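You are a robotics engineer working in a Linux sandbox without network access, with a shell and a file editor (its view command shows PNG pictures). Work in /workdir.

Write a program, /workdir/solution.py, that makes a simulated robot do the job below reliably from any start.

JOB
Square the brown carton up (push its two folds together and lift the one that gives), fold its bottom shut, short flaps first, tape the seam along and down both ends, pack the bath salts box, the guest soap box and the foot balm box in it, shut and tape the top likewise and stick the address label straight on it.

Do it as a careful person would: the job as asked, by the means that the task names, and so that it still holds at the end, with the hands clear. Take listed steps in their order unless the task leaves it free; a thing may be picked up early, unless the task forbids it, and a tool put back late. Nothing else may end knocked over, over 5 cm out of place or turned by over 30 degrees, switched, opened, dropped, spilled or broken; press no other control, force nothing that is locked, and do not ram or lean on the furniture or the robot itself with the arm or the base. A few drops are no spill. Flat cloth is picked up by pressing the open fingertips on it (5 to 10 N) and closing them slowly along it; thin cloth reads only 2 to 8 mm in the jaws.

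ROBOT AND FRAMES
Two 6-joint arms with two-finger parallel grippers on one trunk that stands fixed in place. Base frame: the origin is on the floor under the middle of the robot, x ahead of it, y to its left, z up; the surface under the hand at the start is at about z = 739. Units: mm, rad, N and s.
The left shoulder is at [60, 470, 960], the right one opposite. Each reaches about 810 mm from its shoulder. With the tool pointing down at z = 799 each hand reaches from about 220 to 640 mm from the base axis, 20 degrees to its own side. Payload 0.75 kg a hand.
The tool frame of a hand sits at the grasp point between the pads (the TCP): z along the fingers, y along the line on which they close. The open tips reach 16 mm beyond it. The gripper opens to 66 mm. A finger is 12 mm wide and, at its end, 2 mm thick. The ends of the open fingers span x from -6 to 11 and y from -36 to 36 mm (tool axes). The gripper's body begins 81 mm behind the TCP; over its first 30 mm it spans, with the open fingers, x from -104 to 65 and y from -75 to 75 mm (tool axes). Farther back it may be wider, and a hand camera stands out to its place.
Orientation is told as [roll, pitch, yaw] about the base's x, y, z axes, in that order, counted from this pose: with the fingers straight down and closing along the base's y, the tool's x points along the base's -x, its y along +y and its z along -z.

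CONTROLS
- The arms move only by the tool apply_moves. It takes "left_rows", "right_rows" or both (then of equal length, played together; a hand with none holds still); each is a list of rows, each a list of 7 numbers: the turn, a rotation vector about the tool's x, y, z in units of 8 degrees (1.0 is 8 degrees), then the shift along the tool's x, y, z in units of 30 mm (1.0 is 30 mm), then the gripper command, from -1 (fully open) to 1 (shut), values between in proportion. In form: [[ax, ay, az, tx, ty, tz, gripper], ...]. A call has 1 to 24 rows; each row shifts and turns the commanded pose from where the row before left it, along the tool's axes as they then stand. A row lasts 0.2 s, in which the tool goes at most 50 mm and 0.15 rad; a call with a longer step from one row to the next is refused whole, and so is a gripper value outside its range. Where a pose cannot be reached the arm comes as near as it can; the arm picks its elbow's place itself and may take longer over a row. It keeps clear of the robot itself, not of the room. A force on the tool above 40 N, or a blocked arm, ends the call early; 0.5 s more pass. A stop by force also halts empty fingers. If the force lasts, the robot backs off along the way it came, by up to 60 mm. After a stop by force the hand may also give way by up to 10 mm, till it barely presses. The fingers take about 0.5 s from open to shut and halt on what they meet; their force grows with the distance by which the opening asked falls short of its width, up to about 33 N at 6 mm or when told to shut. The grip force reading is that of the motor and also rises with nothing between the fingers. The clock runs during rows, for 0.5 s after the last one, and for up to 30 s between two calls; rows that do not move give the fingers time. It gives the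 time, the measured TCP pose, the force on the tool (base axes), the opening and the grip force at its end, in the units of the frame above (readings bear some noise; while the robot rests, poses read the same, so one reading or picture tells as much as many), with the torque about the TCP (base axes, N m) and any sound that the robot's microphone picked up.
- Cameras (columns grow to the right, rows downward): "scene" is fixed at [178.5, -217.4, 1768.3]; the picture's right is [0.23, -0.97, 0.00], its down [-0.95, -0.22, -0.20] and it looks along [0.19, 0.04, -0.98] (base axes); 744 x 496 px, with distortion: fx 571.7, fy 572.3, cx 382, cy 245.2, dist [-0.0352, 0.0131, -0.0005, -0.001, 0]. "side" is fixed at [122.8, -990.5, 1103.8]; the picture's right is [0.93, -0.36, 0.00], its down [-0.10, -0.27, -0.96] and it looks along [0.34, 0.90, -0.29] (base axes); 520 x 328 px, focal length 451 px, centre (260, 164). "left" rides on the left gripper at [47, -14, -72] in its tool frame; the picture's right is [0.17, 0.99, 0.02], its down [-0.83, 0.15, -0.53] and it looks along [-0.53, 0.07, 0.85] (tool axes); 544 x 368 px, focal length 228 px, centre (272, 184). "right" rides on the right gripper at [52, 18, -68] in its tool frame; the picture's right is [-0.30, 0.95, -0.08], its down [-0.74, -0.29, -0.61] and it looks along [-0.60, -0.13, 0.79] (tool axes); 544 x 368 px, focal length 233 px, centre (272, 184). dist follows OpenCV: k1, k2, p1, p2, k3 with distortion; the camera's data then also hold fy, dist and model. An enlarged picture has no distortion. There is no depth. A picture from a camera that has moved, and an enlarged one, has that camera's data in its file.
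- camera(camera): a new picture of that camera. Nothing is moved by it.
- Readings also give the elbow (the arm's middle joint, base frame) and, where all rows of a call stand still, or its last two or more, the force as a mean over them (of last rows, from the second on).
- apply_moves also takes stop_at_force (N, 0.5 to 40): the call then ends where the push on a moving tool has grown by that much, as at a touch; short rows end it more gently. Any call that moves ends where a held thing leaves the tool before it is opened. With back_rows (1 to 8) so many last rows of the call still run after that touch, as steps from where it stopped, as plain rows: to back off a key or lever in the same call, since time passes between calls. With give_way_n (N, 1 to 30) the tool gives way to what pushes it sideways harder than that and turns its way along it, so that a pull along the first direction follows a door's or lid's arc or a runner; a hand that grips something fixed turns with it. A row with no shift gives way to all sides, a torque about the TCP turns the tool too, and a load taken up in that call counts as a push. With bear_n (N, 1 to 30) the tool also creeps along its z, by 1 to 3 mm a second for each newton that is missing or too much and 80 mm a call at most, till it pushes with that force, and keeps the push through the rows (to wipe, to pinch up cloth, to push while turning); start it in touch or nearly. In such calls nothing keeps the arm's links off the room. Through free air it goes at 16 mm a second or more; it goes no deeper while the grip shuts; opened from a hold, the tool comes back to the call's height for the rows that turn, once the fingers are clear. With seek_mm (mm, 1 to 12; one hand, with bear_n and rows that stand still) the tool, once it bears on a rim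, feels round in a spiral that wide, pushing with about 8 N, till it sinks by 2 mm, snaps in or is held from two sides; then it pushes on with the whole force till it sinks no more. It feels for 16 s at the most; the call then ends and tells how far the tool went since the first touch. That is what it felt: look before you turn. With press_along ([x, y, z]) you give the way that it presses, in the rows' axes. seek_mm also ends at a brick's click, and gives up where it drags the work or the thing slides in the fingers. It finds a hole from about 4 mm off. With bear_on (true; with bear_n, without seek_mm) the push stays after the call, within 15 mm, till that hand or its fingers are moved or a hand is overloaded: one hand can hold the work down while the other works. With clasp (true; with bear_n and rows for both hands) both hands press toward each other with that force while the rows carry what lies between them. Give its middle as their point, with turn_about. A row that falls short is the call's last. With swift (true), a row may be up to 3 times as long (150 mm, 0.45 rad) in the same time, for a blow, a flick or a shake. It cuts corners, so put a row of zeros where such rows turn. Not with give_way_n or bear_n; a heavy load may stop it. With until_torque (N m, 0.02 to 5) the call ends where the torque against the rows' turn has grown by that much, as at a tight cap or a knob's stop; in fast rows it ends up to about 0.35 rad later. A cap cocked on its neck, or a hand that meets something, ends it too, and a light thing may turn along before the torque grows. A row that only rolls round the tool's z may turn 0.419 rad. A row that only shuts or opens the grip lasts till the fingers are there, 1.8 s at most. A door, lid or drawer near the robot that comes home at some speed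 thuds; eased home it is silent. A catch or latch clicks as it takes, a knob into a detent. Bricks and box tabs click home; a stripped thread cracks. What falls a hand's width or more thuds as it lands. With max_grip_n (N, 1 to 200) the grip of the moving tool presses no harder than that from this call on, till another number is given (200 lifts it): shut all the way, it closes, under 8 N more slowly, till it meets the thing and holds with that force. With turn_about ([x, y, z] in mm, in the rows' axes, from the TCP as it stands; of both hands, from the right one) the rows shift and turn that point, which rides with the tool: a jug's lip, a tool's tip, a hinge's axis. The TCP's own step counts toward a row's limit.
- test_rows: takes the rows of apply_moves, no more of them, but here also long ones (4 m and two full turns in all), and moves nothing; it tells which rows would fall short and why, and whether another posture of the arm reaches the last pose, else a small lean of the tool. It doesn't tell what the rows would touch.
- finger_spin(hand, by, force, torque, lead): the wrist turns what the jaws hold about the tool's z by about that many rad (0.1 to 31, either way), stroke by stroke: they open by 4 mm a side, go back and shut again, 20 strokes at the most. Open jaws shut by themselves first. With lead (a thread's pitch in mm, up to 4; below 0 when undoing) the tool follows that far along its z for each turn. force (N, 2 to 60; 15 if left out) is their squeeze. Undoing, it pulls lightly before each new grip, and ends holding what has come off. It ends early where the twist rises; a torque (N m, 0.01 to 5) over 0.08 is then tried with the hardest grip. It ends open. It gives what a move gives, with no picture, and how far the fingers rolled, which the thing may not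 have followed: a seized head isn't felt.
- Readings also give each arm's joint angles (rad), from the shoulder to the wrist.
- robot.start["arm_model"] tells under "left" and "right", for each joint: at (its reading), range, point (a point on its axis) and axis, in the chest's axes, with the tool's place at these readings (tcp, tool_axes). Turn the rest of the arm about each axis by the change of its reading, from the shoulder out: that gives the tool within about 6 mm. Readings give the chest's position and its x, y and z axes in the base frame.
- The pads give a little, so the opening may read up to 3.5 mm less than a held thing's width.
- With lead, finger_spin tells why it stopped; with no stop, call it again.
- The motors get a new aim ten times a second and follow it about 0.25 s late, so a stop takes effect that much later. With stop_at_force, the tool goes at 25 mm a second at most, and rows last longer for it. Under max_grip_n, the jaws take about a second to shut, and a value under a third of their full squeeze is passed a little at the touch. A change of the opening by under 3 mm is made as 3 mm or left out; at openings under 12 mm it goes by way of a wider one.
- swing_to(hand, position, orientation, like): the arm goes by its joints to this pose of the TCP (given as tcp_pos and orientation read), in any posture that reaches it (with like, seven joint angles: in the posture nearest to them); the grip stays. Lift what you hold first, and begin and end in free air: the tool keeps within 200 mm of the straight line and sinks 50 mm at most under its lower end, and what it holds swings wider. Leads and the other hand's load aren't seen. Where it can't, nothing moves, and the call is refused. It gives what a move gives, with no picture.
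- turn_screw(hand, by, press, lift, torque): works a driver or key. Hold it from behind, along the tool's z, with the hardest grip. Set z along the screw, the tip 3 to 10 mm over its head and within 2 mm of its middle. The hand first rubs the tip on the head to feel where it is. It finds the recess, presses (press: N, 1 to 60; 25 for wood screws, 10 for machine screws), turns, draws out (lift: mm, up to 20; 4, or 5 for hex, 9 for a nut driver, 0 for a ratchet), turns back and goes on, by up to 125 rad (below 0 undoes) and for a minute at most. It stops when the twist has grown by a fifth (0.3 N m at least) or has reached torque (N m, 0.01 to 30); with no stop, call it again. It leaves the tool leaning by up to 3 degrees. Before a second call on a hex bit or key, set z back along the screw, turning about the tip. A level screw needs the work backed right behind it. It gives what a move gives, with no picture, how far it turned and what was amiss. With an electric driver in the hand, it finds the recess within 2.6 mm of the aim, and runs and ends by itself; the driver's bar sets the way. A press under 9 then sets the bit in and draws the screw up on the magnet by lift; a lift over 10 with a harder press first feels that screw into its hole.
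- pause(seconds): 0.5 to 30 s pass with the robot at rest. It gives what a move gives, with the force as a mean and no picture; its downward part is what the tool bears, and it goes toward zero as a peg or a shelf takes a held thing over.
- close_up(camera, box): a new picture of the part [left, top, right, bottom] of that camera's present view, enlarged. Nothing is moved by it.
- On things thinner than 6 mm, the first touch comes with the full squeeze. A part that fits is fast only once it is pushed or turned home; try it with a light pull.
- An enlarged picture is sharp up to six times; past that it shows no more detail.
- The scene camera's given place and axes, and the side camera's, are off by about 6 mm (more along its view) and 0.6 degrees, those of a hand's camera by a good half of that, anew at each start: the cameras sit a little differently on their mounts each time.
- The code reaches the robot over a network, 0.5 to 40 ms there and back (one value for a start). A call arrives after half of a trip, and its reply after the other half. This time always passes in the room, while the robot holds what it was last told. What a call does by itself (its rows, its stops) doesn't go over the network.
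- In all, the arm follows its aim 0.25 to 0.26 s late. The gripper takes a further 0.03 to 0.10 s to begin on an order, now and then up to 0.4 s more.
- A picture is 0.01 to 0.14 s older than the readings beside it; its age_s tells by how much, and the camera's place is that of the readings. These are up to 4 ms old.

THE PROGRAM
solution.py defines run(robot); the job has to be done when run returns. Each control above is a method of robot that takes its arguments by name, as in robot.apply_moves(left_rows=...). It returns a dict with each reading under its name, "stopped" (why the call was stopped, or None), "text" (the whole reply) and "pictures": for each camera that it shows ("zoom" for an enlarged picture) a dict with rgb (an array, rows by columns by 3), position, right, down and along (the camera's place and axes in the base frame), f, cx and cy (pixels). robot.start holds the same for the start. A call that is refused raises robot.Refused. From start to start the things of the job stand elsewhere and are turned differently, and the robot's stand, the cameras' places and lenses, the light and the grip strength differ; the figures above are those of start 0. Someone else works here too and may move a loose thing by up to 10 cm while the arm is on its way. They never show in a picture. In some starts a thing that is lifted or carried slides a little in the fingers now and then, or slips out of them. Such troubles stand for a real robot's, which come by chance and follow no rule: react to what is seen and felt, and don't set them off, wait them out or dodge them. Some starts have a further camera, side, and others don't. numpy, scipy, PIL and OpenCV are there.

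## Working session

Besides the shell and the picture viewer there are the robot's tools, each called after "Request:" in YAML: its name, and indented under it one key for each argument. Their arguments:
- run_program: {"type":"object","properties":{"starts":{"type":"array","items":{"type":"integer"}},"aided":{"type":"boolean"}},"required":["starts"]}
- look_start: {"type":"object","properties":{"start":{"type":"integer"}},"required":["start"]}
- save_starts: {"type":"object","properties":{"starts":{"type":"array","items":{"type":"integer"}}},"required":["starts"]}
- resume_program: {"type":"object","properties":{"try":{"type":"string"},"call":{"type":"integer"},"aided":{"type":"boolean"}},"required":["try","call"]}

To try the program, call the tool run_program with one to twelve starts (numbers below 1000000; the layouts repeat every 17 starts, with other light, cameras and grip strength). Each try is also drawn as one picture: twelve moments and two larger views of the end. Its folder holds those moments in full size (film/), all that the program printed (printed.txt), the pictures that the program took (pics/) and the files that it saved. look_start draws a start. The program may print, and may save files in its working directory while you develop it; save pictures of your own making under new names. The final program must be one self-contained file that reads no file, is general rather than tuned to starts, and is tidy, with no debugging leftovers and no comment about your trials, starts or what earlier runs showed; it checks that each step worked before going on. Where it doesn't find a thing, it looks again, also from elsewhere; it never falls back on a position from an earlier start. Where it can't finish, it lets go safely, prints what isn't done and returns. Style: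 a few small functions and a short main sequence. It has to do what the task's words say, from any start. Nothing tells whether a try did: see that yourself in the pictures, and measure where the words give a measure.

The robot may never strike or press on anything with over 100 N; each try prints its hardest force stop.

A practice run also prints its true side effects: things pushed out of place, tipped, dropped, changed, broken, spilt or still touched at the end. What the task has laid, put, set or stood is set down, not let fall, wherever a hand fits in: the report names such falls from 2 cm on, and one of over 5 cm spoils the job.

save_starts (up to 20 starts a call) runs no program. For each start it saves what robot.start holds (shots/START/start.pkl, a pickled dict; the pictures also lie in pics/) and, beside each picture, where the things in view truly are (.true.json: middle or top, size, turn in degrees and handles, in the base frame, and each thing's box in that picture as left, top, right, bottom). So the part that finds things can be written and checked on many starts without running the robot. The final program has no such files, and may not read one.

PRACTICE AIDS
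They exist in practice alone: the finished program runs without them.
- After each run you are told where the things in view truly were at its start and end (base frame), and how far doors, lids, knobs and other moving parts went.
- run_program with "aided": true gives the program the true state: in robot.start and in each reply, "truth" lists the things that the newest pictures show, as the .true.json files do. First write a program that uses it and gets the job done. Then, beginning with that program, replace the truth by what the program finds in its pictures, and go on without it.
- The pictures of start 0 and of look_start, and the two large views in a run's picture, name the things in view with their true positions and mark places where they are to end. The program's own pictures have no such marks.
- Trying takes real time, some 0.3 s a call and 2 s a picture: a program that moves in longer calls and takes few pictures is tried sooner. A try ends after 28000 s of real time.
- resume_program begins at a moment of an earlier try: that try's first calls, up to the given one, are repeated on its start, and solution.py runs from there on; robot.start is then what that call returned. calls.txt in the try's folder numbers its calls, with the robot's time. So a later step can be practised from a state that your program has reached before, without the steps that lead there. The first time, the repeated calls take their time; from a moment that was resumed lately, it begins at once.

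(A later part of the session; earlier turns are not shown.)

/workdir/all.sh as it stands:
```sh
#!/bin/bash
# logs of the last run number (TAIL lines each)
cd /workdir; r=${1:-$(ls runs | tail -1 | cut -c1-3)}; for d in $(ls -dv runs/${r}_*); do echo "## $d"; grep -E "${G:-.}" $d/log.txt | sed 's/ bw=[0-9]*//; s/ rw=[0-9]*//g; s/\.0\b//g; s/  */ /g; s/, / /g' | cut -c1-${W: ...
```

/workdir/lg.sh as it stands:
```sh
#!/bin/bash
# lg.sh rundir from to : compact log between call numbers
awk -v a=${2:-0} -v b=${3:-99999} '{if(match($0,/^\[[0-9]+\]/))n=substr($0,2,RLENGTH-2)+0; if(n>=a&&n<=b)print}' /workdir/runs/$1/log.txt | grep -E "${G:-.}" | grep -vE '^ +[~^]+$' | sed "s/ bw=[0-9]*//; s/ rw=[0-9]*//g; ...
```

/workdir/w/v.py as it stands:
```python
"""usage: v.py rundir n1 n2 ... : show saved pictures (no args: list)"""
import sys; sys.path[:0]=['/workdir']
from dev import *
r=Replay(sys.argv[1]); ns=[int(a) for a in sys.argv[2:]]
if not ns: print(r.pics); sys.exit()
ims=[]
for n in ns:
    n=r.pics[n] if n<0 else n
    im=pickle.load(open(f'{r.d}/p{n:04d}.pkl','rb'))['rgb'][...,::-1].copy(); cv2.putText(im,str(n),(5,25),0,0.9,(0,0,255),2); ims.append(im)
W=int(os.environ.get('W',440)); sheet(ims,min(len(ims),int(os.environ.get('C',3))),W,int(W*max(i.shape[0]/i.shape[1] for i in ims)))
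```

Request:
run_program:
  starts: [17,18,19,20,21,23,24,26]
  aided: true

```text
start 17: the program ran to its end; ended at 385 s after 191 calls; force stops 0; side effects: none; picture: runs/103_start17/film.png
truly, at the start (base frame, mm): brown carton middle [380.0, -240.0, 741.0], turned -55.0 degrees; bath salts box middle [356.0, 133.0, 757.0], turned 112.0 degrees; brown carton inside top [343.0, -265.0, 817.0], turned -55.0 degrees; guest soap box middle [286.0, -2.0, 753.0], turned -20.0 degrees; foot balm box middle [250.0, 121.0, 755.0], turned -87.0 degrees; address label middle [499.0, 56.0, 814.0], turned -52.0 degrees; brown carton left wall middle [360.0, -211.0, 747.0], turned to 2.0 degrees (shut 90.0, open 0.0); brown carton left bottom flap middle [290.0, -259.0, 747.0], turned to 0.0 degrees (shut 90.0, open 0.0); brown carton front bottom flap middle [307.0, -290.0, 741.0], turned to 0.0 degrees (shut 90.0, open 0.0); brown carton back wall middle [465.0, -363.0, 750.0], turned to 178.0 degrees (shut 90.0, open 0.0); brown carton back bottom flap middle [392.0, -414.0, 750.0], turned to 0.0 degrees (shut 90.0, open 0.0); brown carton left top flap middle [430.0, -162.0, 747.0], turned to 0.0 degrees (shut 90.0, open 0.0); brown carton front top flap middle [453.0, -189.0, 741.0], turned to 0.0 degrees (shut 90.0, open 0.0); brown carton back top flap middle [538.0, -312.0, 750.0], turned to 0.0 degrees (shut 90.0, open 0.0); brown carton right bottom flap middle [416.0, -440.0, 743.0], turned to -0.0 degrees (shut 90.0, open 0.0); label feeder middle [519.0, 72.0, 776.0], turned -52.0 degrees
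truly, at the end (base frame, mm): brown carton middle [333.0, -218.0, 865.0], turned -50.0 degrees; bath salts box middle [356.0, 133.0, 757.0], turned 112.0 degrees; brown carton inside top [392.0, -169.0, 910.0], turned -50.0 degrees; guest soap box middle [378.0, 262.0, 753.0], turned -180.0 degrees; foot balm box middle [250.0, 121.0, 755.0], turned -87.0 degrees; address label middle [499.0, 56.0, 814.0], turned -52.0 degrees; red tape gun middle [448.0, -664.0, 768.0], turned 2.0 degrees
truly, parts that move: brown carton left wall turns from 90 (shut) to 0 (open) degrees: 2 at the start, 2 to 135 on the way, 89.3 at the end; brown carton left bottom flap turns from 90 (shut) to 0 (open) degrees: 0 at the start, 0 to 0.4 on the way, 0.4 at the end; brown carton front bottom flap turns from 90 (shut) to 0 (open) degrees: 0 at the start, -0.1 to 0 on the way, -0 at the end; brown carton back wall turns from 90 (shut) to 0 (open) degrees: 178 at the start, 45 to 178 on the way, 90.7 at the end; brown carton back bottom flap turns from 90 (shut) to 0 (open) degrees: 0 at the start, -4.7 to 0.9 on the way, 0.9 at the end; brown carton left top flap turns from 90 (shut) to 0 (open) degrees: 0 at the start, -0.1 to 0.3 on the way, -0.1 at the end; brown carton front top flap turns from 90 (shut) to 0 (open) degrees: 0 at the start, 0 to 1.4 on the way, 1.4 at the end; brown carton back top flap turns from 90 (shut) to 0 (open) degrees: 0 at the start, 0 to 0.8 on the way, 0.8 at the end

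start 18: the program ran to its end; ended at 109 s after 64 calls; force stops 0; side effects: none; picture: runs/103_start18/film.png
truly, at the start (base frame, mm): brown carton middle [407.0, -114.0, 734.0], turned -80.0 degrees; bath salts box middle [464.0, 259.0, 751.0], turned -79.0 degrees; brown carton inside top [363.0, -122.0, 811.0], turned -80.0 degrees; guest soap box middle [323.0, 57.0, 746.0], turned 39.0 degrees; foot balm box middle [342.0, 286.0, 749.0], turned -147.0 degrees; address label middle [554.0, 130.0, 807.0], turned -88.0 degrees; brown carton left wall middle [401.0, -80.0, 740.0], turned to 2.0 degrees (shut 90.0, open 0.0); brown carton left bottom flap middle [318.0, -94.0, 740.0], turned to 0.0 degrees (shut 90.0, open 0.0); brown carton front bottom flap middle [320.0, -129.0, 734.0], turned to 0.0 degrees (shut 90.0, open 0.0); brown carton left top flap middle [485.0, -65.0, 740.0], turned to 0.0 degrees (shut 90.0, open 0.0); brown carton front top flap middle [495.0, -99.0, 734.0], turned to 0.0 degrees (shut 90.0, open 0.0); brown carton back wall middle [433.0, -262.0, 743.0], turned to 178.0 degrees (shut 90.0, open 0.0); brown carton back bottom flap middle [345.0, -277.0, 743.0], turned to 0.0 degrees (shut 90.0, open 0.0); brown carton back top flap middle [520.0, -247.0, 743.0], turned to 0.0 degrees (shut 90.0, open 0.0); brown carton right wall middle [439.0, -297.0, 737.0], turned to 2.0 degrees (shut 90.0, open 0.0); brown carton right bottom flap middle [355.0, -311.0, 737.0], turned to -0.0 degrees (shut 90.0, open 0.0)
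truly, at the end (base frame, mm): brown carton middle [407.0, -114.0, 734.0], turned -80.0 degrees; bath salts box middle [464.0, 259.0, 751.0], turned -79.0 degrees; brown carton inside top [363.0, -122.0, 811.0], turned -80.0 degrees; guest soap box middle [379.0, 201.0, 746.0], turned 0.0 degrees; foot balm box middle [342.0, 286.0, 749.0], turned -147.0 degrees; address label middle [554.0, 130.0, 807.0], turned -88.0 degrees; label feeder middle [580.0, 131.0, 770.0], turned -88.0 degrees; brown carton left wall middle [401.0, -80.0, 740.0], turned to 2.0 degrees (shut 90.0, open 0.0); brown carton left top flap middle [485.0, -65.0, 740.0], turned to 0.0 degrees (shut 90.0, open 0.0); brown carton left bottom flap middle [318.0, -94.0, 740.0], turned to 0.0 degrees (shut 90.0, open 0.0); brown carton front top flap middle [495.0, -99.0, 734.0], turned to 0.0 degrees (shut 90.0, open 0.0); brown carton front bottom flap middle [320.0, -129.0, 734.0], turned to 0.0 degrees (shut 90.0, open 0.0); red tape gun middle [477.0, -506.0, 761.0], turned 19.0 degrees
truly, parts that move: brown carton left wall turns from 90 (shut) to 0 (open) degrees: 2 at the start, 2 to 2 on the way, 2 at the end; brown carton left bottom flap turns from 90 (shut) to 0 (open) degrees: 0 at the start, 0 to 0 on the way, 0 at the end; brown carton front bottom flap turns from 90 (shut) to 0 (open) degrees: 0 at the start, 0 to 0 on the way, 0 at the end; brown carton left top flap turns from 90 (shut) to 0 (open) degrees: 0 at the start, 0 to 0 on the way, 0 at the end; brown carton front top flap turns from 90 (shut) to 0 (open) degrees: 0 at the start, 0 to 0 on the way, 0 at the end; brown carton back wall turns from 90 (shut) to 0 (open) degrees: 178 at the start, 178 to 178 on the way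, 178 at the end; brown carton back bottom flap turns from 90 (shut) to 0 (open) degrees: 0 at the start, 0 to 0 on the way, 0 at the end; brown carton back top flap turns from 90 (shut) to 0 (open) degrees: 0 at the start, 0 to 0 on the way, 0 at the end

start 19: the program ran to its end; ended at 594 s after 281 calls; force stops 0; side effects: none; picture: runs/103_start19/film.png
truly, at the start (base frame, mm): brown carton middle [388.0, -163.0, 735.0], turned -116.0 degrees; bath salts box middle [393.0, 194.0, 754.0], turned -69.0 degrees; brown carton inside top [348.0, -144.0, 812.0], turned -116.0 degrees; guest soap box middle [313.0, 55.0, 749.0], turned -91.0 degrees; foot balm box middle [472.0, 31.0, 752.0], turned -77.0 degrees; address label middle [580.0, 77.0, 808.0], turned -99.0 degrees; brown carton left bottom flap middle [327.0, -94.0, 741.0], turned to 0.0 degrees (shut 90.0, open 0.0); brown carton front bottom flap middle [308.0, -124.0, 735.0], turned to 0.0 degrees (shut 90.0, open 0.0); brown carton left wall middle [403.0, -131.0, 741.0], turned to 2.0 degrees (shut 90.0, open 0.0); brown carton back bottom flap middle [243.0, -260.0, 744.0], turned to 0.0 degrees (shut 90.0, open 0.0); brown carton back wall middle [324.0, -298.0, 744.0], turned to 178.0 degrees (shut 90.0, open 0.0); brown carton left top flap middle [480.0, -168.0, 741.0], turned to 0.0 degrees (shut 90.0, open 0.0); brown carton front top flap middle [468.0, -201.0, 735.0], turned to 0.0 degrees (shut 90.0, open 0.0); brown carton back top flap middle [404.0, -336.0, 744.0], turned to 0.0 degrees (shut 90.0, open 0.0); label feeder middle [605.0, 73.0, 771.0], turned -99.0 degrees
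truly, at the end (base frame, mm): brown carton middle [364.0, -237.0, 860.0], turned -42.0 degrees; bath salts box middle [393.0, 194.0, 754.0], turned -69.0 degrees; brown carton inside top [415.0, -180.0, 904.0], turned -42.0 degrees; guest soap box middle [386.0, 320.0, 749.0], turned -179.0 degrees; foot balm box middle [489.0, 241.0, 752.0], turned -180.0 degrees; address label middle [580.0, 77.0, 808.0], turned -99.0 degrees; red tape gun middle [322.0, -617.0, 762.0], turned 29.0 degrees
truly, parts that move: brown carton left bottom flap turns from 90 (shut) to 0 (open) degrees: 0 at the start, 0 to 149.9 on the way, 90.2 at the end; brown carton front bottom flap turns from 90 (shut) to 0 (open) degrees: 0 at the start, -0.1 to 90.4 on the way, 90.3 at the end; brown carton left wall turns from 90 (shut) to 0 (open) degrees: 2 at the start, 2 to 135 on the way, 87.4 at the end; brown carton back bottom flap turns from 90 (shut) to 0 (open) degrees: 0 at the start, -3.6 to 90.3 on the way, 90.3 at the end; brown carton back wall turns from 90 (shut) to 0 (open) degrees: 178 at the start, 45 to 178 on the way, 92.6 at the end; brown carton left top flap turns from 90 (shut) to 0 (open) degrees: 0 at the start, 0 to 0 on the way, 0 at the end; brown carton front top flap turns from 90 (shut) to 0 (open) degrees: 0 at the start, -4.4 to 1.5 on the way, 0.3 at the end; brown carton back top flap turns from 90 (shut) to 0 (open) degrees: 0 at the start, 0 to 5.3 on the way, 0.8 at the end

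start 20: the program ran to its end; ended at 1139 s after 544 calls; force stops 1, the hardest at 40 N; side effects: none; picture: runs/103_start20/film.png
truly, at the start (base frame, mm): brown carton middle [444.0, -147.0, 742.0], turned -68.0 degrees; bath salts box middle [385.0, 63.0, 761.0], turned -149.0 degrees; brown carton inside top [402.0, -164.0, 819.0], turned -68.0 degrees; guest soap box middle [384.0, 227.0, 756.0], turned -3.0 degrees; foot balm box middle [259.0, 169.0, 759.0], turned -47.0 degrees; address label middle [525.0, 125.0, 815.0], turned -76.0 degrees; brown carton left bottom flap middle [352.0, -146.0, 749.0], turned to 0.0 degrees (shut 90.0, open 0.0); brown carton front bottom flap middle [361.0, -180.0, 742.0], turned to 0.0 degrees (shut 90.0, open 0.0); label feeder middle [550.0, 131.0, 778.0], turned -76.0 degrees; brown carton left wall middle [431.0, -115.0, 749.0], turned to 2.0 degrees (shut 90.0, open 0.0); brown carton back bottom flap middle [417.0, -319.0, 751.0], turned to 0.0 degrees (shut 90.0, open 0.0); brown carton back wall middle [499.0, -286.0, 751.0], turned to 178.0 degrees (shut 90.0, open 0.0); brown carton right bottom flap middle [433.0, -351.0, 745.0], turned to -0.0 degrees (shut 90.0, open 0.0); brown carton left top flap middle [509.0, -83.0, 749.0], turned to 0.0 degrees (shut 90.0, open 0.0); brown carton front top flap middle [526.0, -114.0, 742.0], turned to 0.0 degrees (shut 90.0, open 0.0); brown carton right wall middle [512.0, -319.0, 745.0], turned to 2.0 degrees (shut 90.0, open 0.0)
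truly, at the end (base frame, mm): brown carton middle [464.0, -93.0, 793.0], turned -51.0 degrees; bath salts box middle [406.0, -124.0, 767.0], turned 39.0 degrees; brown carton inside top [405.0, -141.0, 748.0], turned -51.0 degrees; guest soap box middle [463.0, -168.0, 763.0], turned -143.0 degrees; foot balm box middle [425.0, -124.0, 806.0], turned -140.0 degrees; address label middle [432.0, -136.0, 846.0], turned -140.0 degrees; red tape gun middle [580.0, -539.0, 769.0], turned -20.0 degrees
truly, parts that move: brown carton left bottom flap turns from 90 (shut) to 0 (open) degrees: 0 at the start, -0.5 to 153 on the way, 89.7 at the end; brown carton front bottom flap turns from 90 (shut) to 0 (open) degrees: 0 at the start, -0.1 to 90.4 on the way, 90 at the end; brown carton left wall turns from 90 (shut) to 0 (open) degrees: 2 at the start, 2 to 135 on the way, 88 at the end; brown carton back bottom flap turns from 90 (shut) to 0 (open) degrees: 0 at the start, -3.6 to 90.3 on the way, 90 at the end; brown carton back wall turns from 90 (shut) to 0 (open) degrees: 178 at the start, 45 to 178 on the way, 92 at the end; brown carton right bottom flap turns from 90 (shut) to 0 (open) degrees: -0 at the start, -0 to 150.6 on the way, 89.7 at the end; brown carton left top flap turns from 90 (shut) to 0 (open) degrees: 0 at the start, -0.5 to 152.4 on the way, 90.2 at the end; brown carton front top flap turns from 90 (shut) to 0 (open) degrees: 0 at the start, -7.3 to 90.3 on the way, 90.3 at the end

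start 21: the program ran to its end; ended at 1070 s after 566 calls; force stops 3, the hardest at 49 N; side effects: none; picture: runs/103_start21/film.png
truly, at the start (base frame, mm): bath salts box middle [356.0, 174.0, 763.0], turned -98.0 degrees; brown carton inside top [448.0, -141.0, 820.0], turned -125.0 degrees; guest soap box middle [463.0, 300.0, 758.0], turned 178.0 degrees; foot balm box middle [367.0, 39.0, 761.0], turned -101.0 degrees; address label middle [503.0, 50.0, 817.0], turned -100.0 degrees; brown carton back bottom flap middle [325.0, -238.0, 752.0], turned to 0.0 degrees (shut 90.0, open 0.0); brown carton right bottom flap middle [308.0, -269.0, 746.0], turned to -0.0 degrees (shut 90.0, open 0.0); brown carton front bottom flap middle [412.0, -115.0, 743.0], turned to 0.0 degrees (shut 90.0, open 0.0); brown carton left bottom flap middle [435.0, -89.0, 750.0], turned to 0.0 degrees (shut 90.0, open 0.0); label feeder middle [529.0, 46.0, 779.0], turned -100.0 degrees; brown carton back wall middle [398.0, -289.0, 752.0], turned to 178.0 degrees (shut 90.0, open 0.0); brown carton left wall middle [505.0, -138.0, 750.0], turned to 2.0 degrees (shut 90.0, open 0.0); brown carton back top flap middle [470.0, -340.0, 752.0], turned to 0.0 degrees (shut 90.0, open 0.0); brown carton front top flap middle [557.0, -218.0, 743.0], turned to 0.0 degrees (shut 90.0, open 0.0); brown carton left top flap middle [574.0, -187.0, 750.0], turned to 0.0 degrees (shut 90.0, open 0.0)
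truly, at the end (base frame, mm): brown carton middle [332.0, -230.0, 868.0], turned -42.0 degrees; bath salts box middle [356.0, 174.0, 763.0], turned -98.0 degrees; brown carton inside top [384.0, -173.0, 912.0], turned -42.0 degrees; guest soap box middle [463.0, 300.0, 758.0], turned 178.0 degrees; foot balm box middle [456.0, 205.0, 761.0], turned -90.0 degrees; address label middle [503.0, 50.0, 817.0], turned -100.0 degrees; red tape gun middle [484.0, -614.0, 770.0], turned -46.0 degrees
truly, parts that move: brown carton back bottom flap turns from 90 (shut) to 0 (open) degrees: 0 at the start, -4.1 to 90.3 on the way, 90.3 at the end; brown carton right bottom flap turns from 90 (shut) to 0 (open) degrees: -0 at the start, -1 to 150.3 on the way, 90.3 at the end; brown carton front bottom flap turns from 90 (shut) to 0 (open) degrees: 0 at the start, -0.1 to 90.4 on the way, 90.3 at the end; brown carton left bottom flap turns from 90 (shut) to 0 (open) degrees: 0 at the start, -1 to 147.8 on the way, 90.1 at the end; brown carton back wall turns from 90 (shut) to 0 (open) degrees: 178 at the start, 45 to 178 on the way, 92.6 at the end; brown carton left wall turns from 90 (shut) to 0 (open) degrees: 2 at the start, 2 to 135 on the way, 87.4 at the end; brown carton back top flap turns from 90 (shut) to 0 (open) degrees: 0 at the start, -0.5 to 6.6 on the way, -0.4 at the end; brown carton front top flap turns from 90 (shut) to 0 (open) degrees: 0 at the start, -5.7 to 1.8 on the way, 1.7 at the end

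start 23: the program ran to its end; ended at 596 s after 309 calls; force stops 3, the hardest at 40 N; side effects: gift carton is still touched; gift gun is still touched; gift carton back bottom is still touched; picture: runs/103_start23/film.png
truly, at the start (base frame, mm): brown carton middle [452.0, -114.0, 748.0], turned -101.0 degrees; bath salts box middle [458.0, 103.0, 766.0], turned 2.0 degrees; brown carton inside top [408.0, -105.0, 825.0], turned -101.0 degrees; guest soap box middle [444.0, 351.0, 761.0], turned 78.0 degrees; foot balm box middle [525.0, 187.0, 764.0], turned 13.0 degrees; address label middle [653.0, 134.0, 822.0], turned -60.0 degrees; brown carton left bottom flap middle [376.0, -63.0, 755.0], turned to 0.0 degrees (shut 90.0, open 0.0); brown carton front bottom flap middle [365.0, -96.0, 748.0], turned to 0.0 degrees (shut 90.0, open 0.0); brown carton left wall middle [459.0, -79.0, 755.0], turned to 2.0 degrees (shut 90.0, open 0.0); brown carton back bottom flap middle [335.0, -243.0, 757.0], turned to 0.0 degrees (shut 90.0, open 0.0); brown carton back wall middle [422.0, -261.0, 757.0], turned to 178.0 degrees (shut 90.0, open 0.0); brown carton left top flap middle [542.0, -96.0, 755.0], turned to 0.0 degrees (shut 90.0, open 0.0); brown carton front top flap middle [539.0, -132.0, 748.0], turned to 0.0 degrees (shut 90.0, open 0.0); brown carton back top flap middle [509.0, -278.0, 757.0], turned to 0.0 degrees (shut 90.0, open 0.0)
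truly, at the end (base frame, mm): brown carton middle [247.0, -135.0, 865.0], turned -47.0 degrees; bath salts box middle [458.0, 103.0, 766.0], turned 2.0 degrees; brown carton inside top [296.0, -82.0, 915.0], turned -47.0 degrees; guest soap box middle [444.0, 351.0, 761.0], turned 78.0 degrees; foot balm box middle [525.0, 187.0, 764.0], turned 13.0 degrees; address label middle [653.0, 134.0, 822.0], turned -60.0 degrees; red tape gun middle [303.0, -78.0, 1049.0], turned -43.0 degrees; brown carton right wall middle [376.0, -161.0, 882.0], turned to 92.4 degrees (shut 90.0, open 0.0); brown carton right bottom flap middle [343.0, -134.0, 925.0], turned to 89.8 degrees (shut 90.0, open 0.0); brown carton back bottom flap middle [318.0, -49.0, 936.0], turned to 71.8 degrees (shut 90.0, open 0.0); brown carton right top flap middle [387.0, -162.0, 798.0], turned to -0.0 degrees (shut 90.0, open 0.0); brown carton front bottom flap middle [259.0, -113.0, 940.0], turned to 53.0 degrees (shut 90.0, open 0.0); brown carton back wall middle [353.0, -25.0, 877.0], turned to 87.6 degrees (shut 90.0, open 0.0); brown carton left bottom flap middle [245.0, -25.0, 911.0], turned to 89.2 degrees (shut 90.0, open 0.0); brown carton back top flap middle [364.0, -26.0, 789.0], turned to 0.3 degrees (shut 90.0, open 0.0); brown carton left wall middle [224.0, 1.0, 860.0], turned to 92.4 degrees (shut 90.0, open 0.0)
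truly, parts that move: brown carton left bottom flap turns from 90 (shut) to 0 (open) degrees: 0 at the start, 0 to 148.4 on the way, 89.2 at the end; brown carton front bottom flap turns from 90 (shut) to 0 (open) degrees: 0 at the start, -0.1 to 90.4 on the way, 53 at the end; brown carton left wall turns from 90 (shut) to 0 (open) degrees: 2 at the start, 2 to 135 on the way, 92.4 at the end; brown carton back bottom flap turns from 90 (shut) to 0 (open) degrees: 0 at the start, -3.3 to 90.3 on the way, 71.8 at the end; brown carton back wall turns from 90 (shut) to 0 (open) degrees: 178 at the start, 45 to 178 on the way, 87.6 at the end; brown carton left top flap turns from 90 (shut) to 0 (open) degrees: 0 at the start, 0 to 0 on the way, -0 at the end; brown carton front top flap turns from 90 (shut) to 0 (open) degrees: 0 at the start, -5.3 to 1.4 on the way, 0.7 at the end; brown carton back top flap turns from 90 (shut) to 0 (open) degrees: 0 at the start, 0 to 6.2 on the way, 0.3 at the end

start 24: the program ran to its end; ended at 1016 s after 477 calls; force stops 0; side effects: gift carton front top is still touched; gift gun is still touched; picture: runs/103_start24/film.png
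truly, at the start (base frame, mm): brown carton middle [434.0, -194.0, 733.0], turned -83.0 degrees; bath salts box middle [392.0, 104.0, 750.0], turned -117.0 degrees; brown carton inside top [390.0, -200.0, 810.0], turned -83.0 degrees; guest soap box middle [255.0, 130.0, 745.0], turned 160.0 degrees; foot balm box middle [461.0, 235.0, 748.0], turned 50.0 degrees; address label middle [550.0, 89.0, 806.0], turned -101.0 degrees; brown carton left bottom flap middle [346.0, -170.0, 739.0], turned to 0.0 degrees (shut 90.0, open 0.0); brown carton front bottom flap middle [346.0, -205.0, 733.0], turned to 0.0 degrees (shut 90.0, open 0.0); brown carton left wall middle [430.0, -160.0, 739.0], turned to 2.0 degrees (shut 90.0, open 0.0); label feeder middle [575.0, 85.0, 769.0], turned -101.0 degrees; brown carton back bottom flap middle [364.0, -354.0, 742.0], turned to 0.0 degrees (shut 90.0, open 0.0); brown carton left top flap middle [514.0, -149.0, 739.0], turned to 0.0 degrees (shut 90.0, open 0.0); brown carton back wall middle [453.0, -343.0, 742.0], turned to 178.0 degrees (shut 90.0, open 0.0); brown carton front top flap middle [522.0, -184.0, 733.0], turned to 0.0 degrees (shut 90.0, open 0.0); brown carton right bottom flap middle [372.0, -388.0, 735.0], turned to -0.0 degrees (shut 90.0, open 0.0); brown carton back top flap middle [541.0, -332.0, 742.0], turned to 0.0 degrees (shut 90.0, open 0.0)
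truly, at the end (base frame, mm): brown carton middle [447.0, -107.0, 783.0], turned -48.0 degrees; bath salts box middle [386.0, -142.0, 756.0], turned -138.0 degrees; brown carton inside top [389.0, -158.0, 739.0], turned -48.0 degrees; guest soap box middle [443.0, -178.0, 752.0], turned 42.0 degrees; foot balm box middle [406.0, -141.0, 791.0], turned 42.0 degrees; address label middle [550.0, 89.0, 806.0], turned -101.0 degrees; brown carton front top flap middle [418.0, -132.0, 834.0], turned to 90.5 degrees (shut 90.0, open 0.0); red tape gun middle [233.0, -29.0, 936.0], turned -76.0 degrees; brown carton left top flap middle [342.0, -104.0, 827.0], turned to 94.1 degrees (shut 90.0, open 0.0); brown carton back top flap middle [363.0, -186.0, 834.0], turned to 90.4 degrees (shut 90.0, open 0.0); brown carton right top flap middle [439.0, -215.0, 829.0], turned to 92.3 degrees (shut 90.0, open 0.0); brown carton front bottom flap middle [418.0, -132.0, 733.0], turned to 90.0 degrees (shut 90.0, open 0.0); brown carton left wall middle [316.0, -76.0, 783.0], turned to 88.6 degrees (shut 90.0, open 0.0); brown carton left bottom flap middle [342.0, -104.0, 737.0], turned to 89.7 degrees (shut 90.0, open 0.0); brown carton right wall middle [465.0, -243.0, 783.0], turned to 88.6 degrees (shut 90.0, open 0.0); brown carton right bottom flap middle [439.0, -215.0, 737.0], turned to 89.7 degrees (shut 90.0, open 0.0)
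truly, parts that move: brown carton left bottom flap turns from 90 (shut) to 0 (open) degrees: 0 at the start, -0.5 to 150.9 on the way, 89.7 at the end; brown carton front bottom flap turns from 90 (shut) to 0 (open) degrees: 0 at the start, -0.1 to 90.4 on the way, 90 at the end; brown carton left wall turns from 90 (shut) to 0 (open) degrees: 2 at the start, 2 to 135 on the way, 88.6 at the end; brown carton back bottom flap turns from 90 (shut) to 0 (open) degrees: 0 at the start, -4.4 to 90.4 on the way, 90 at the end; brown carton left top flap turns from 90 (shut) to 0 (open) degrees: 0 at the start, -0.7 to 151 on the way, 94.1 at the end; brown carton back wall turns from 90 (shut) to 0 (open) degrees: 178 at the start, 45 to 178 on the way, 91.4 at the end; brown carton front top flap turns from 90 (shut) to 0 (open) degrees: 0 at the start, -5 to 90.5 on the way, 90.5 at the end; brown carton right bottom flap turns from 90 (shut) to 0 (open) degrees: -0 at the start, -0 to 150 on the way, 89.7 at the end

start 26: the program ran to its end; ended at 1289 s after 628 calls; force stops 0; side effects: gift gun is still touched; picture: runs/103_start26/film.png
truly, at the start (base frame, mm): bath salts box middle [481.0, 155.0, 759.0], turned 175.0 degrees; brown carton inside top [455.0, -96.0, 819.0], turned -115.0 degrees; guest soap box middle [498.0, 246.0, 754.0], turned 164.0 degrees; foot balm box middle [373.0, 59.0, 757.0], turned 59.0 degrees; address label middle [652.0, 77.0, 815.0], turned -110.0 degrees; brown carton back bottom flap middle [352.0, -214.0, 751.0], turned to 0.0 degrees (shut 90.0, open 0.0); brown carton front bottom flap middle [415.0, -77.0, 742.0], turned to 0.0 degrees (shut 90.0, open 0.0); brown carton right bottom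 flap middle [341.0, -247.0, 744.0], turned to -0.0 degrees (shut 90.0, open 0.0); brown carton left bottom flap middle [433.0, -47.0, 748.0], turned to 0.0 degrees (shut 90.0, open 0.0); brown carton back wall middle [433.0, -251.0, 751.0], turned to 178.0 degrees (shut 90.0, open 0.0); brown carton left wall middle [510.0, -82.0, 748.0], turned to 2.0 degrees (shut 90.0, open 0.0); brown carton back top flap middle [514.0, -287.0, 751.0], turned to 0.0 degrees (shut 90.0, open 0.0); brown carton front top flap middle [576.0, -151.0, 742.0], turned to 0.0 degrees (shut 90.0, open 0.0); brown carton left top flap middle [587.0, -118.0, 748.0], turned to 0.0 degrees (shut 90.0, open 0.0); red tape gun middle [404.0, -446.0, 769.0], turned -48.0 degrees
truly, at the end (base frame, mm): brown carton middle [471.0, -135.0, 793.0], turned -47.0 degrees; bath salts box middle [415.0, -173.0, 764.0], turned 42.0 degrees; brown carton inside top [415.0, -187.0, 748.0], turned -47.0 degrees; guest soap box middle [468.0, -207.0, 761.0], turned 44.0 degrees; foot balm box middle [434.0, -174.0, 799.0], turned 43.0 degrees; address label middle [652.0, 77.0, 815.0], turned -110.0 degrees; brown carton front top flap middle [443.0, -161.0, 843.0], turned to 90.2 degrees (shut 90.0, open 0.0); brown carton left top flap middle [368.0, -134.0, 839.0], turned to 89.9 degrees (shut 90.0, open 0.0); red tape gun middle [267.0, -28.0, 951.0], turned -47.0 degrees; brown carton back top flap middle [391.0, -218.0, 843.0], turned to 90.2 degrees (shut 90.0, open 0.0); brown carton left wall middle [341.0, -107.0, 793.0], turned to 87.4 degrees (shut 90.0, open 0.0); brown carton right top flap middle [466.0, -244.0, 839.0], turned to 89.9 degrees (shut 90.0, open 0.0); brown carton front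 bottom flap middle [443.0, -161.0, 742.0], turned to 90.0 degrees (shut 90.0, open 0.0); brown carton left bottom flap middle [368.0, -134.0, 746.0], turned to 89.7 degrees (shut 90.0, open 0.0); brown carton back wall middle [363.0, -244.0, 793.0], turned to 92.6 degrees (shut 90.0, open 0.0); brown carton back bottom flap middle [391.0, -218.0, 742.0], turned to 90.0 degrees (shut 90.0, open 0.0)
truly, parts that move: brown carton back bottom flap turns from 90 (shut) to 0 (open) degrees: 0 at the start, -4 to 90.3 on the way, 90 at the end; brown carton front bottom flap turns from 90 (shut) to 0 (open) degrees: 0 at the start, -0.6 to 90.3 on the way, 90 at the end; brown carton right bottom flap turns from 90 (shut) to 0 (open) degrees: -0 at the start, -0.5 to 148.8 on the way, 89.7 at the end; brown carton left bottom flap turns from 90 (shut) to 0 (open) degrees: 0 at the start, 0 to 147.4 on the way, 89.7 at the end; brown carton back wall turns from 90 (shut) to 0 (open) degrees: 178 at the start, 45 to 178 on the way, 92.6 at the end; brown carton left wall turns from 90 (shut) to 0 (open) degrees: 2 at the start, 2 to 135 on the way, 87.4 at the end; brown carton back top flap turns from 90 (shut) to 0 (open) degrees: 0 at the start, 0 to 90.4 on the way, 90.2 at the end; brown carton front top flap turns from 90 (shut) to 0 (open) degrees: 0 at the start, -3.3 to 90.3 on the way, 90.2 at the end
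```

```bash
cd /workdir && G='== done|Failed|Error|shown|stopped|out of reach|label' TAIL=14 W=150 ./all.sh 103
```

```text
## runs/103_start17
[49] == done 0 survey 
[190] == done 1 square_up [ 395. -175. -50.]
KeyError: 'right wall'
## runs/103_start18
[53] == done 0 survey 
[64] STOP ['heard: thud' 'stopped in row 4 (left hand): the held thing left the tool; the commanded pose is now the measured one']
 raise Failed("an arm was stopped on its way")
dev.Failed: an arm was stopped on its way
## runs/103_start19
[52] == done 0 survey 
[159] == done 1 square_up [ 405. -175. -50.]
[200] STOP ['stopped in row 1 (right hand): the held thing left the tool; the commanded pose is now the measured one']
[281] t): STEPS[i](b); b.park(); b.say('== done',i,STEPS[i].__name__,np.r_[b.workplace.middle[:2],b.workplace.yaw] if i in(1,3) else '')
 raise Failed("a place is out of reach")
dev.Failed: a place is out of reach
## runs/103_start20
[123] == done 1 square_up [ 395. -175. -50.]
[164] STOP ['stopped in row 1 (right hand): the held thing left the tool; the commanded pose is now the measured one']
[248] shown [np.float64(1) np.float64(1) np.float64(1)]
[248] == done 2 seal 
[270] == done 3 turn_over [ 405. -165. -52.]
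[378] == done 4 pack 
[419] STOP ['stopped in row 1 (right hand): the held thing left the tool; the commanded pose is now the measured one']
[442] STOP ['stopped in row 8 (right hand): the force on the tool passed its limit at 40 N (the readings are from after the stop); the commanded pose 
[505] shown [np.float64(1) np.float64(1) np.float64(1)]
[505] == done 5 seal 
[518] label (array([-10.3 0.5 0. ]) np.float64(0.27265884849425887))
[531] STOP ["left hand out of reach approached as far as the arm can: row 9 (row 9: the arm can't take that pose from this posture; short by 20 mm and
[544] label lies [10.9 1.2 0. ] 0.3
[544] == done 6 stick_label 
## runs/103_start21
[51] == done 0 survey 
[113] STOP ['stopped in row 7 (right hand): the force on the tool passed its limit at 42 N (the readings are from after the stop); the commanded pose 
[166] STOP ['stopped in row 7 (right hand): the force on the tool passed its limit at 49 N (the readings are from after the stop); the commanded pose 
[207] STOP ['stopped in row 7 (right hand): the force on the tool passed its limit at 48 N (the readings are from after the stop); the commanded pose 
[303] == done 1 square_up [ 395. -175. -50.]
[424] shown [np.float64(1) np.float64(0) np.float64(1)]
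[492] shown [np.float64(1) np.float64(0) np.float64(1)]
[566] shown [np.float64(1) np.float64(0) np.float64(1)]
 for i in range(max(first,b.n>0),last): STEPS[i](b); b.park(); b.say('== done',i,STEPS[i].__name__,np.r_[b.workplace.middle[:2],b.workplace.yaw] if i 
 raise Failed("the tape does not cover the seam and both ends")
dev.Failed: the tape does not cover the seam and both ends
## runs/103_start23
[52] == done 0 survey 
[86] STOP ['stopped in row 7 (right hand): the force on the tool passed its limit at 40 N (the readings are from after the stop); the commanded pose i
[199] == done 1 square_up [ 415. -185. -48.]
[239] STOP ['stopped in row 1 (right hand): the held thing left the tool; the commanded pose is now the measured one']
[253] STOP ['stopped in row 1 (right hand): the held thing left the tool; the commanded pose is now the measured one']
[290] STOP ['stopped in row 3 (right hand): the force on the tool passed its limit at 40 N (the readings are from after the stop); the commanded pose 
[293] STOP ['right hand out of reach approached as far as the arm can: row 8 (row 8: the arm is stretched; short by 10 mm and 0 rad)']
[298] STOP ['stopped in row 3 (right hand): the force on the tool passed its limit at 40 N (the readings are from after the stop); the commanded pose 
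 for i in range(max(first,b.n>0),last): STEPS[i](b); b.park(); b.say('== done',i,STEPS[i].__name__,np.r_[b.workplace.middle[:2],b.workplace.yaw] if i 
 raise Failed("the tape would not stick")
dev.Failed: the tape would not stick
## runs/103_start24
[50] == done 0 survey 
[136] == done 1 square_up [ 405. -175. -50.]
[173] STOP ['stopped in row 1 (right hand): the held thing left the tool; the commanded pose is now the measured one']
[257] shown [np.float64(1) np.float64(1) np.float64(1)]
[257] == done 2 seal 
[278] == done 3 turn_over [ 405. -165. -52.]
[373] == done 4 pack 
 for i in range(max(first,b.n>0),last): STEPS[i](b); b.park(); b.say('== done',i,STEPS[i].__name__,np.r_[b.workplace.middle[:2],b.workplace.yaw] if i 
 raise Failed("the tape would not stick")
dev.Failed: the tape would not stick
## runs/103_start26
[47] == done 0 survey 
[195] == done 1 square_up [ 395. -175. -50.]
[234] STOP ['stopped in row 1 (right hand): the held thing left the tool; the commanded pose is now the measured one']
[247] STOP ['stopped in row 1 (right hand): the held thing left the tool; the commanded pose is now the measured one']
[318] shown [np.float64(1) np.float64(1) np.float64(1)]
[318] == done 2 seal 
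[338] == done 3 turn_over [ 405. -165. -52.]
[444] == done 4 pack 
[485] STOP ['stopped in row 1 (right hand): the held thing left the tool; the commanded pose is now the measured one']
[570] shown [np.float64(0.6666666666666666) np.float64(1) np.float64(1)]
[591] STOP ['stopped in row 10 (right hand): the held thing left the tool; the commanded pose is now the measured one']
 for i in range(max(first,b.n>0),last): STEPS[i](b); b.park(); b.say('== done',i,STEPS[i].__name__,np.r_[b.workplace.middle[:2],b.workplace.yaw] if i 
 raise Failed("the tape would not stick")
dev.Failed: the tape would not stick
```

View /workdir/runs/103_start20/film.png

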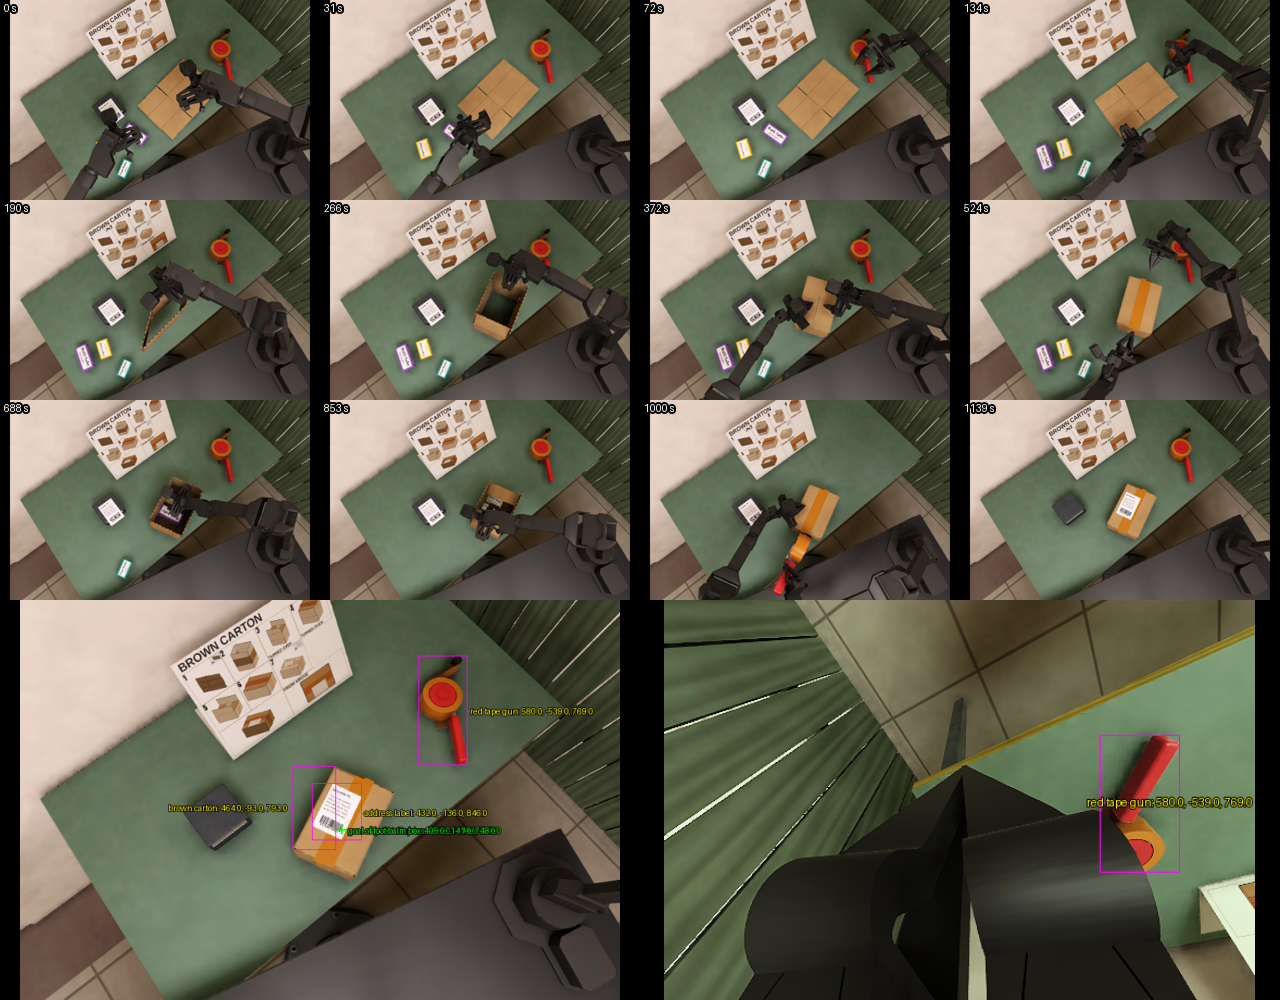

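```bash
cd /workdir && W=130 ./lg.sh 103_start21 52 425 | grep -v '^ ' | head -90
```

```text
[68] gun (array([-2 2 0]) np.float64(0720317095035377)) [56]
[83] shove [113 -146 4] [0 25 0]
[84] shoved [490 -180 -120] [496 -174 -121] [491 -163 -117] lw=2 | [487 -161 743 -117 0]
[94] probe 0 [-308 -1214 106] [491 -163 -117]
[106] probe -2 [-324 -1271 46] [492 -166 -117]
[113] STOP ['stopped in row 7 (right hand): the force on the tool passed its limit at 42 N (the readings are from after the stop);
[130] probe 0 [-314 -1219 103] [495 -168 -118]
[138] probe -2 [-332 -1299 15] [496 -170 -119]
[150] probe 1 [-299 -1219 97] [498 -172 -119]
[160] probe -1 [-322 -1259 45] [502 -177 -120]
[166] STOP ['stopped in row 7 (right hand): the force on the tool passed its limit at 49 N (the readings are from after the stop);
[183] probe 2 [-320 -1210 105] [505 -181 -121]
[192] probe -0 [-323 -1232 100] [506 -182 -121]
[202] probe -3 [-312 -1257 46] [507 -184 -121]
[207] STOP ['stopped in row 7 (right hand): the force on the tool passed its limit at 48 N (the readings are from after the stop);
[221] shove [204 97 4] [-75 0 0]
[222] shoved [460 -160 -85] [527 -144 -105] [501 -137 -108] | [497 -135 743 -108 0]
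[231] probe 2 [-296 -1204 105] [501 -137 -108]
[240] probe -0 [-309 -1227 97] [502 -140 -108]
[248] probe -3 [-318 -1301 13] [505 -144 -108]
[257] probe 0 [-293 -1219 102] [507 -146 -108]
[267] probe -2 [-323 -1267 47] [510 -150 -108]
[276] held [-338 -1269 43] lw=53 | [507 -146 744 -108 1]
[283] lifted [514 -149 -108] 19 lw=21
[286] hooked lw=19 | [509 -147 743 -108 0]
[286] r tips [406 -240 775] e [-2 -2 -1] F [-2 -1 3] w 65
[289] pinched 2 bbf=-4 ftf=2 lw=22 | [554 -157 822 -106 40]
[291] hanging lw=32 | [319 -51 954 -69 89]
[291] (array([-35 13 120 62 -51 -40]) 1717528439397788)
[296] over bbf=-2 lw=135 | [414 -302 948 -64 86]
[296] l tips [374 -166 984] e [-21 -7 -6] F [-7 10 -0] w 0
[296] r tips [457 -143 1039] e [16 -16 -3] F [7 -1 1] w 3
[300] down | [327 -216 868 -49 90]
[300] r tips [438 -105 958] e [1 0 11] F [6 7 8] w 2
[303] == done 1 square_up [395 -175 -50]
[304] seen 1 [391 -168 -49 88 0 0 0 0] [78] [386 -167 868]
[314] seen 1 [392 -170 -48 88 0 0 0 20] [78] [388 -169 868] | [329 -219 868 -48 90]
[324] seen 1 [392 -170 -48 88 0 25 0 20] [78] [388 -168 868]
[330] [-2 38 -22] [0 43 -10] lbf=129 rbf=106
[333] seen 1 [390 -170 -48 87 0 62 0 65] [79] [387 -169 868]
[340] 20 [3 6 -29] lbf=148 rbf=62 | [325 -219 868 -48 90]
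[344] seen 1 [387 -170 -48 87 0 62 0 91] [81] [384 -170 868]
[351] 19 [-2 8 -28] rbf=150 | [323 -219 870 -48 90]
[355] seen 1 [385 -170 -48 87 0 94 0 89] [83] [382 -170 868] | [323 -219 868 -48 90]
[360] squeezed 66 [9 33 54] bbf=29 fbf=27 | [329 -232 868 -41 90]
[361] long [1 47 5] [44 61 4] btf=6 ftf=-5 | [337 -224 868 -42 90]
[363] seen 1 [394 -170 -42 88 90 90 90 90] [78] [391 -169 868] btf=6 ftf=-5
[370] seen 1 [391 -172 -43 88 90 90 90 90] [91] [388 -173 868] btf=2 | [334 -228 868 -42 90]
[370] held [-79 0 55] [np.int64(76) np.int64(74)] btf=2
[373] gun (array([-0 0 0]) np.float64(-060974128087323)) [54]
[384] seen 1 [390 -172 -43 89 90 90 90 90] [91] [388 -173 868] btf=2
[385] hold [-61 -17 -9] [-1 -50 1] [76]
[387] rip
[388] rip rip
[389] rip rip
[393] hold [-59 -16 -7] [0 -48 0] [63]
[393] felt -0
[394] rip rip rip
[398] rip rip
[399] rip
[400] rip
[403] rip
[404] rip rip
[409] snap
[419] seen 1 [390 -177 -42 86 90 90 90 90] [81] [386 -175 868] | [332 -230 868 -42 90]
[420] tape [-51 -51 -52 -52 -53 -53 -52 -52 -53 -52 -52 -52 -52 -51 -52 -51 -51 -52 -52 -51 -53]
[422] tape [0 1 1 -2 -2 -2 -1]
[423] tape [-25 -25 -24 -24 -25 -25 -26]
[424] shown [np.float64(1) np.float64(0) np.float64(1)]
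```

```bash
cd /workdir && export OMP_NUM_THREADS=1 && cat w/h.py; python3 w/h.py 103_start21 110 114 r;  python3 w/h.py 103_start23 83 87 r; python3 w/v.py 103_start21; C=3 python3 w/v.py 103_start21 420 422 564
```

```text
"""usage: h.py rundir from to [hand]"""
import sys; sys.path[:0]=['/workdir']
from dev import *
np.set_printoptions(precision=0)
r=Replay(sys.argv[1])
for n in range(int(sys.argv[2]),int(sys.argv[3])+1):
    if n not in r.hist or n in r.pics: continue
    r.at(n)
    for h in HANDS:
        if len(sys.argv)<5 or h[0]==sys.argv[4]: print(n,h[0],r.tips(h).round().astype(int),'e',(r.pose(h)[0]-r.aim[h][0]).round().astype(int),round(norm(rotvec(r.pose(h)[1].T@r.aim[h][1]))),'F',np.round(r.now[h+'_force']).astype(int),'q',r.joints(h).round().astype(int),'w',r.width(h))
110 r [ 365 -381  770] e [ 0 -2  1] 1 F [2 0 2] q [ -5  17 142  82  32 -54] w 65.9
111 r [ 362 -378  769] e [-3 -2 -1] 1 F [-3  0  2] q [ -5  18 142  82  32 -53] w 65.9
112 r [ 365 -379  769] e [-3 -2 -2] 0 F [ 1  0 -4] q [ -4  18 142  83  32 -54] w 65.9
113 r [ 367 -379  762] e [0 0 0] 0 F [-1  2  0] q [ -4  19 142  85  31 -54] w 65.5
114 r [ 367 -379  762] e [0 0 0] 0 F [-2  0  2] q [ -4  19 142  85  31 -54] w 65.5
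83 r [ 397 -346  776] e [ 2  0 -1] 1 F [1 0 3] q [  1  22 128  61  40 -41] w 66.1
84 r [ 396 -347  774] e [ 4 -1 -4] 1 F [ 4  0 -4] q [  0  23 128  62  39 -42] w 66.1
85 r [ 393 -345  778] e [ 2 -1 -4] 0 F [ 4  0 -5] q [  0  22 129  62  40 -42] w 66.1
86 r [ 401 -342  768] e [0 0 0] 0 F [0 1 1] q [  1  24 128  64  38 -40] w 65.5
87 r [ 400 -342  768] e [0 0 0] 0 F [0 2 2] q [  1  24 128  64  38 -40] w 65.5
[4, 5, 6, 8, 10, 12, 14, 16, 20, 22, 24, 29, 31, 33, 35, 38, 41, 43, 45, 47, 48, 49, 50, 51, 52, 54, 68, 84, 87, 98, 120, 124, 134, 142, 154, 173, 177, 187, 196, 214, 222, 225, 235, 244, 252, 261, 283, 304, 314, 324, 333, 344, 355, 363, 370, 373, 384, 385, 393, 419, 420, 422, 423, 431, 438, 441, 452, 453, 461, 487, 488, 490, 491, 499, 506, 509, 512, 515, 526, 527, 535, 561, 562, 564, 565]
```

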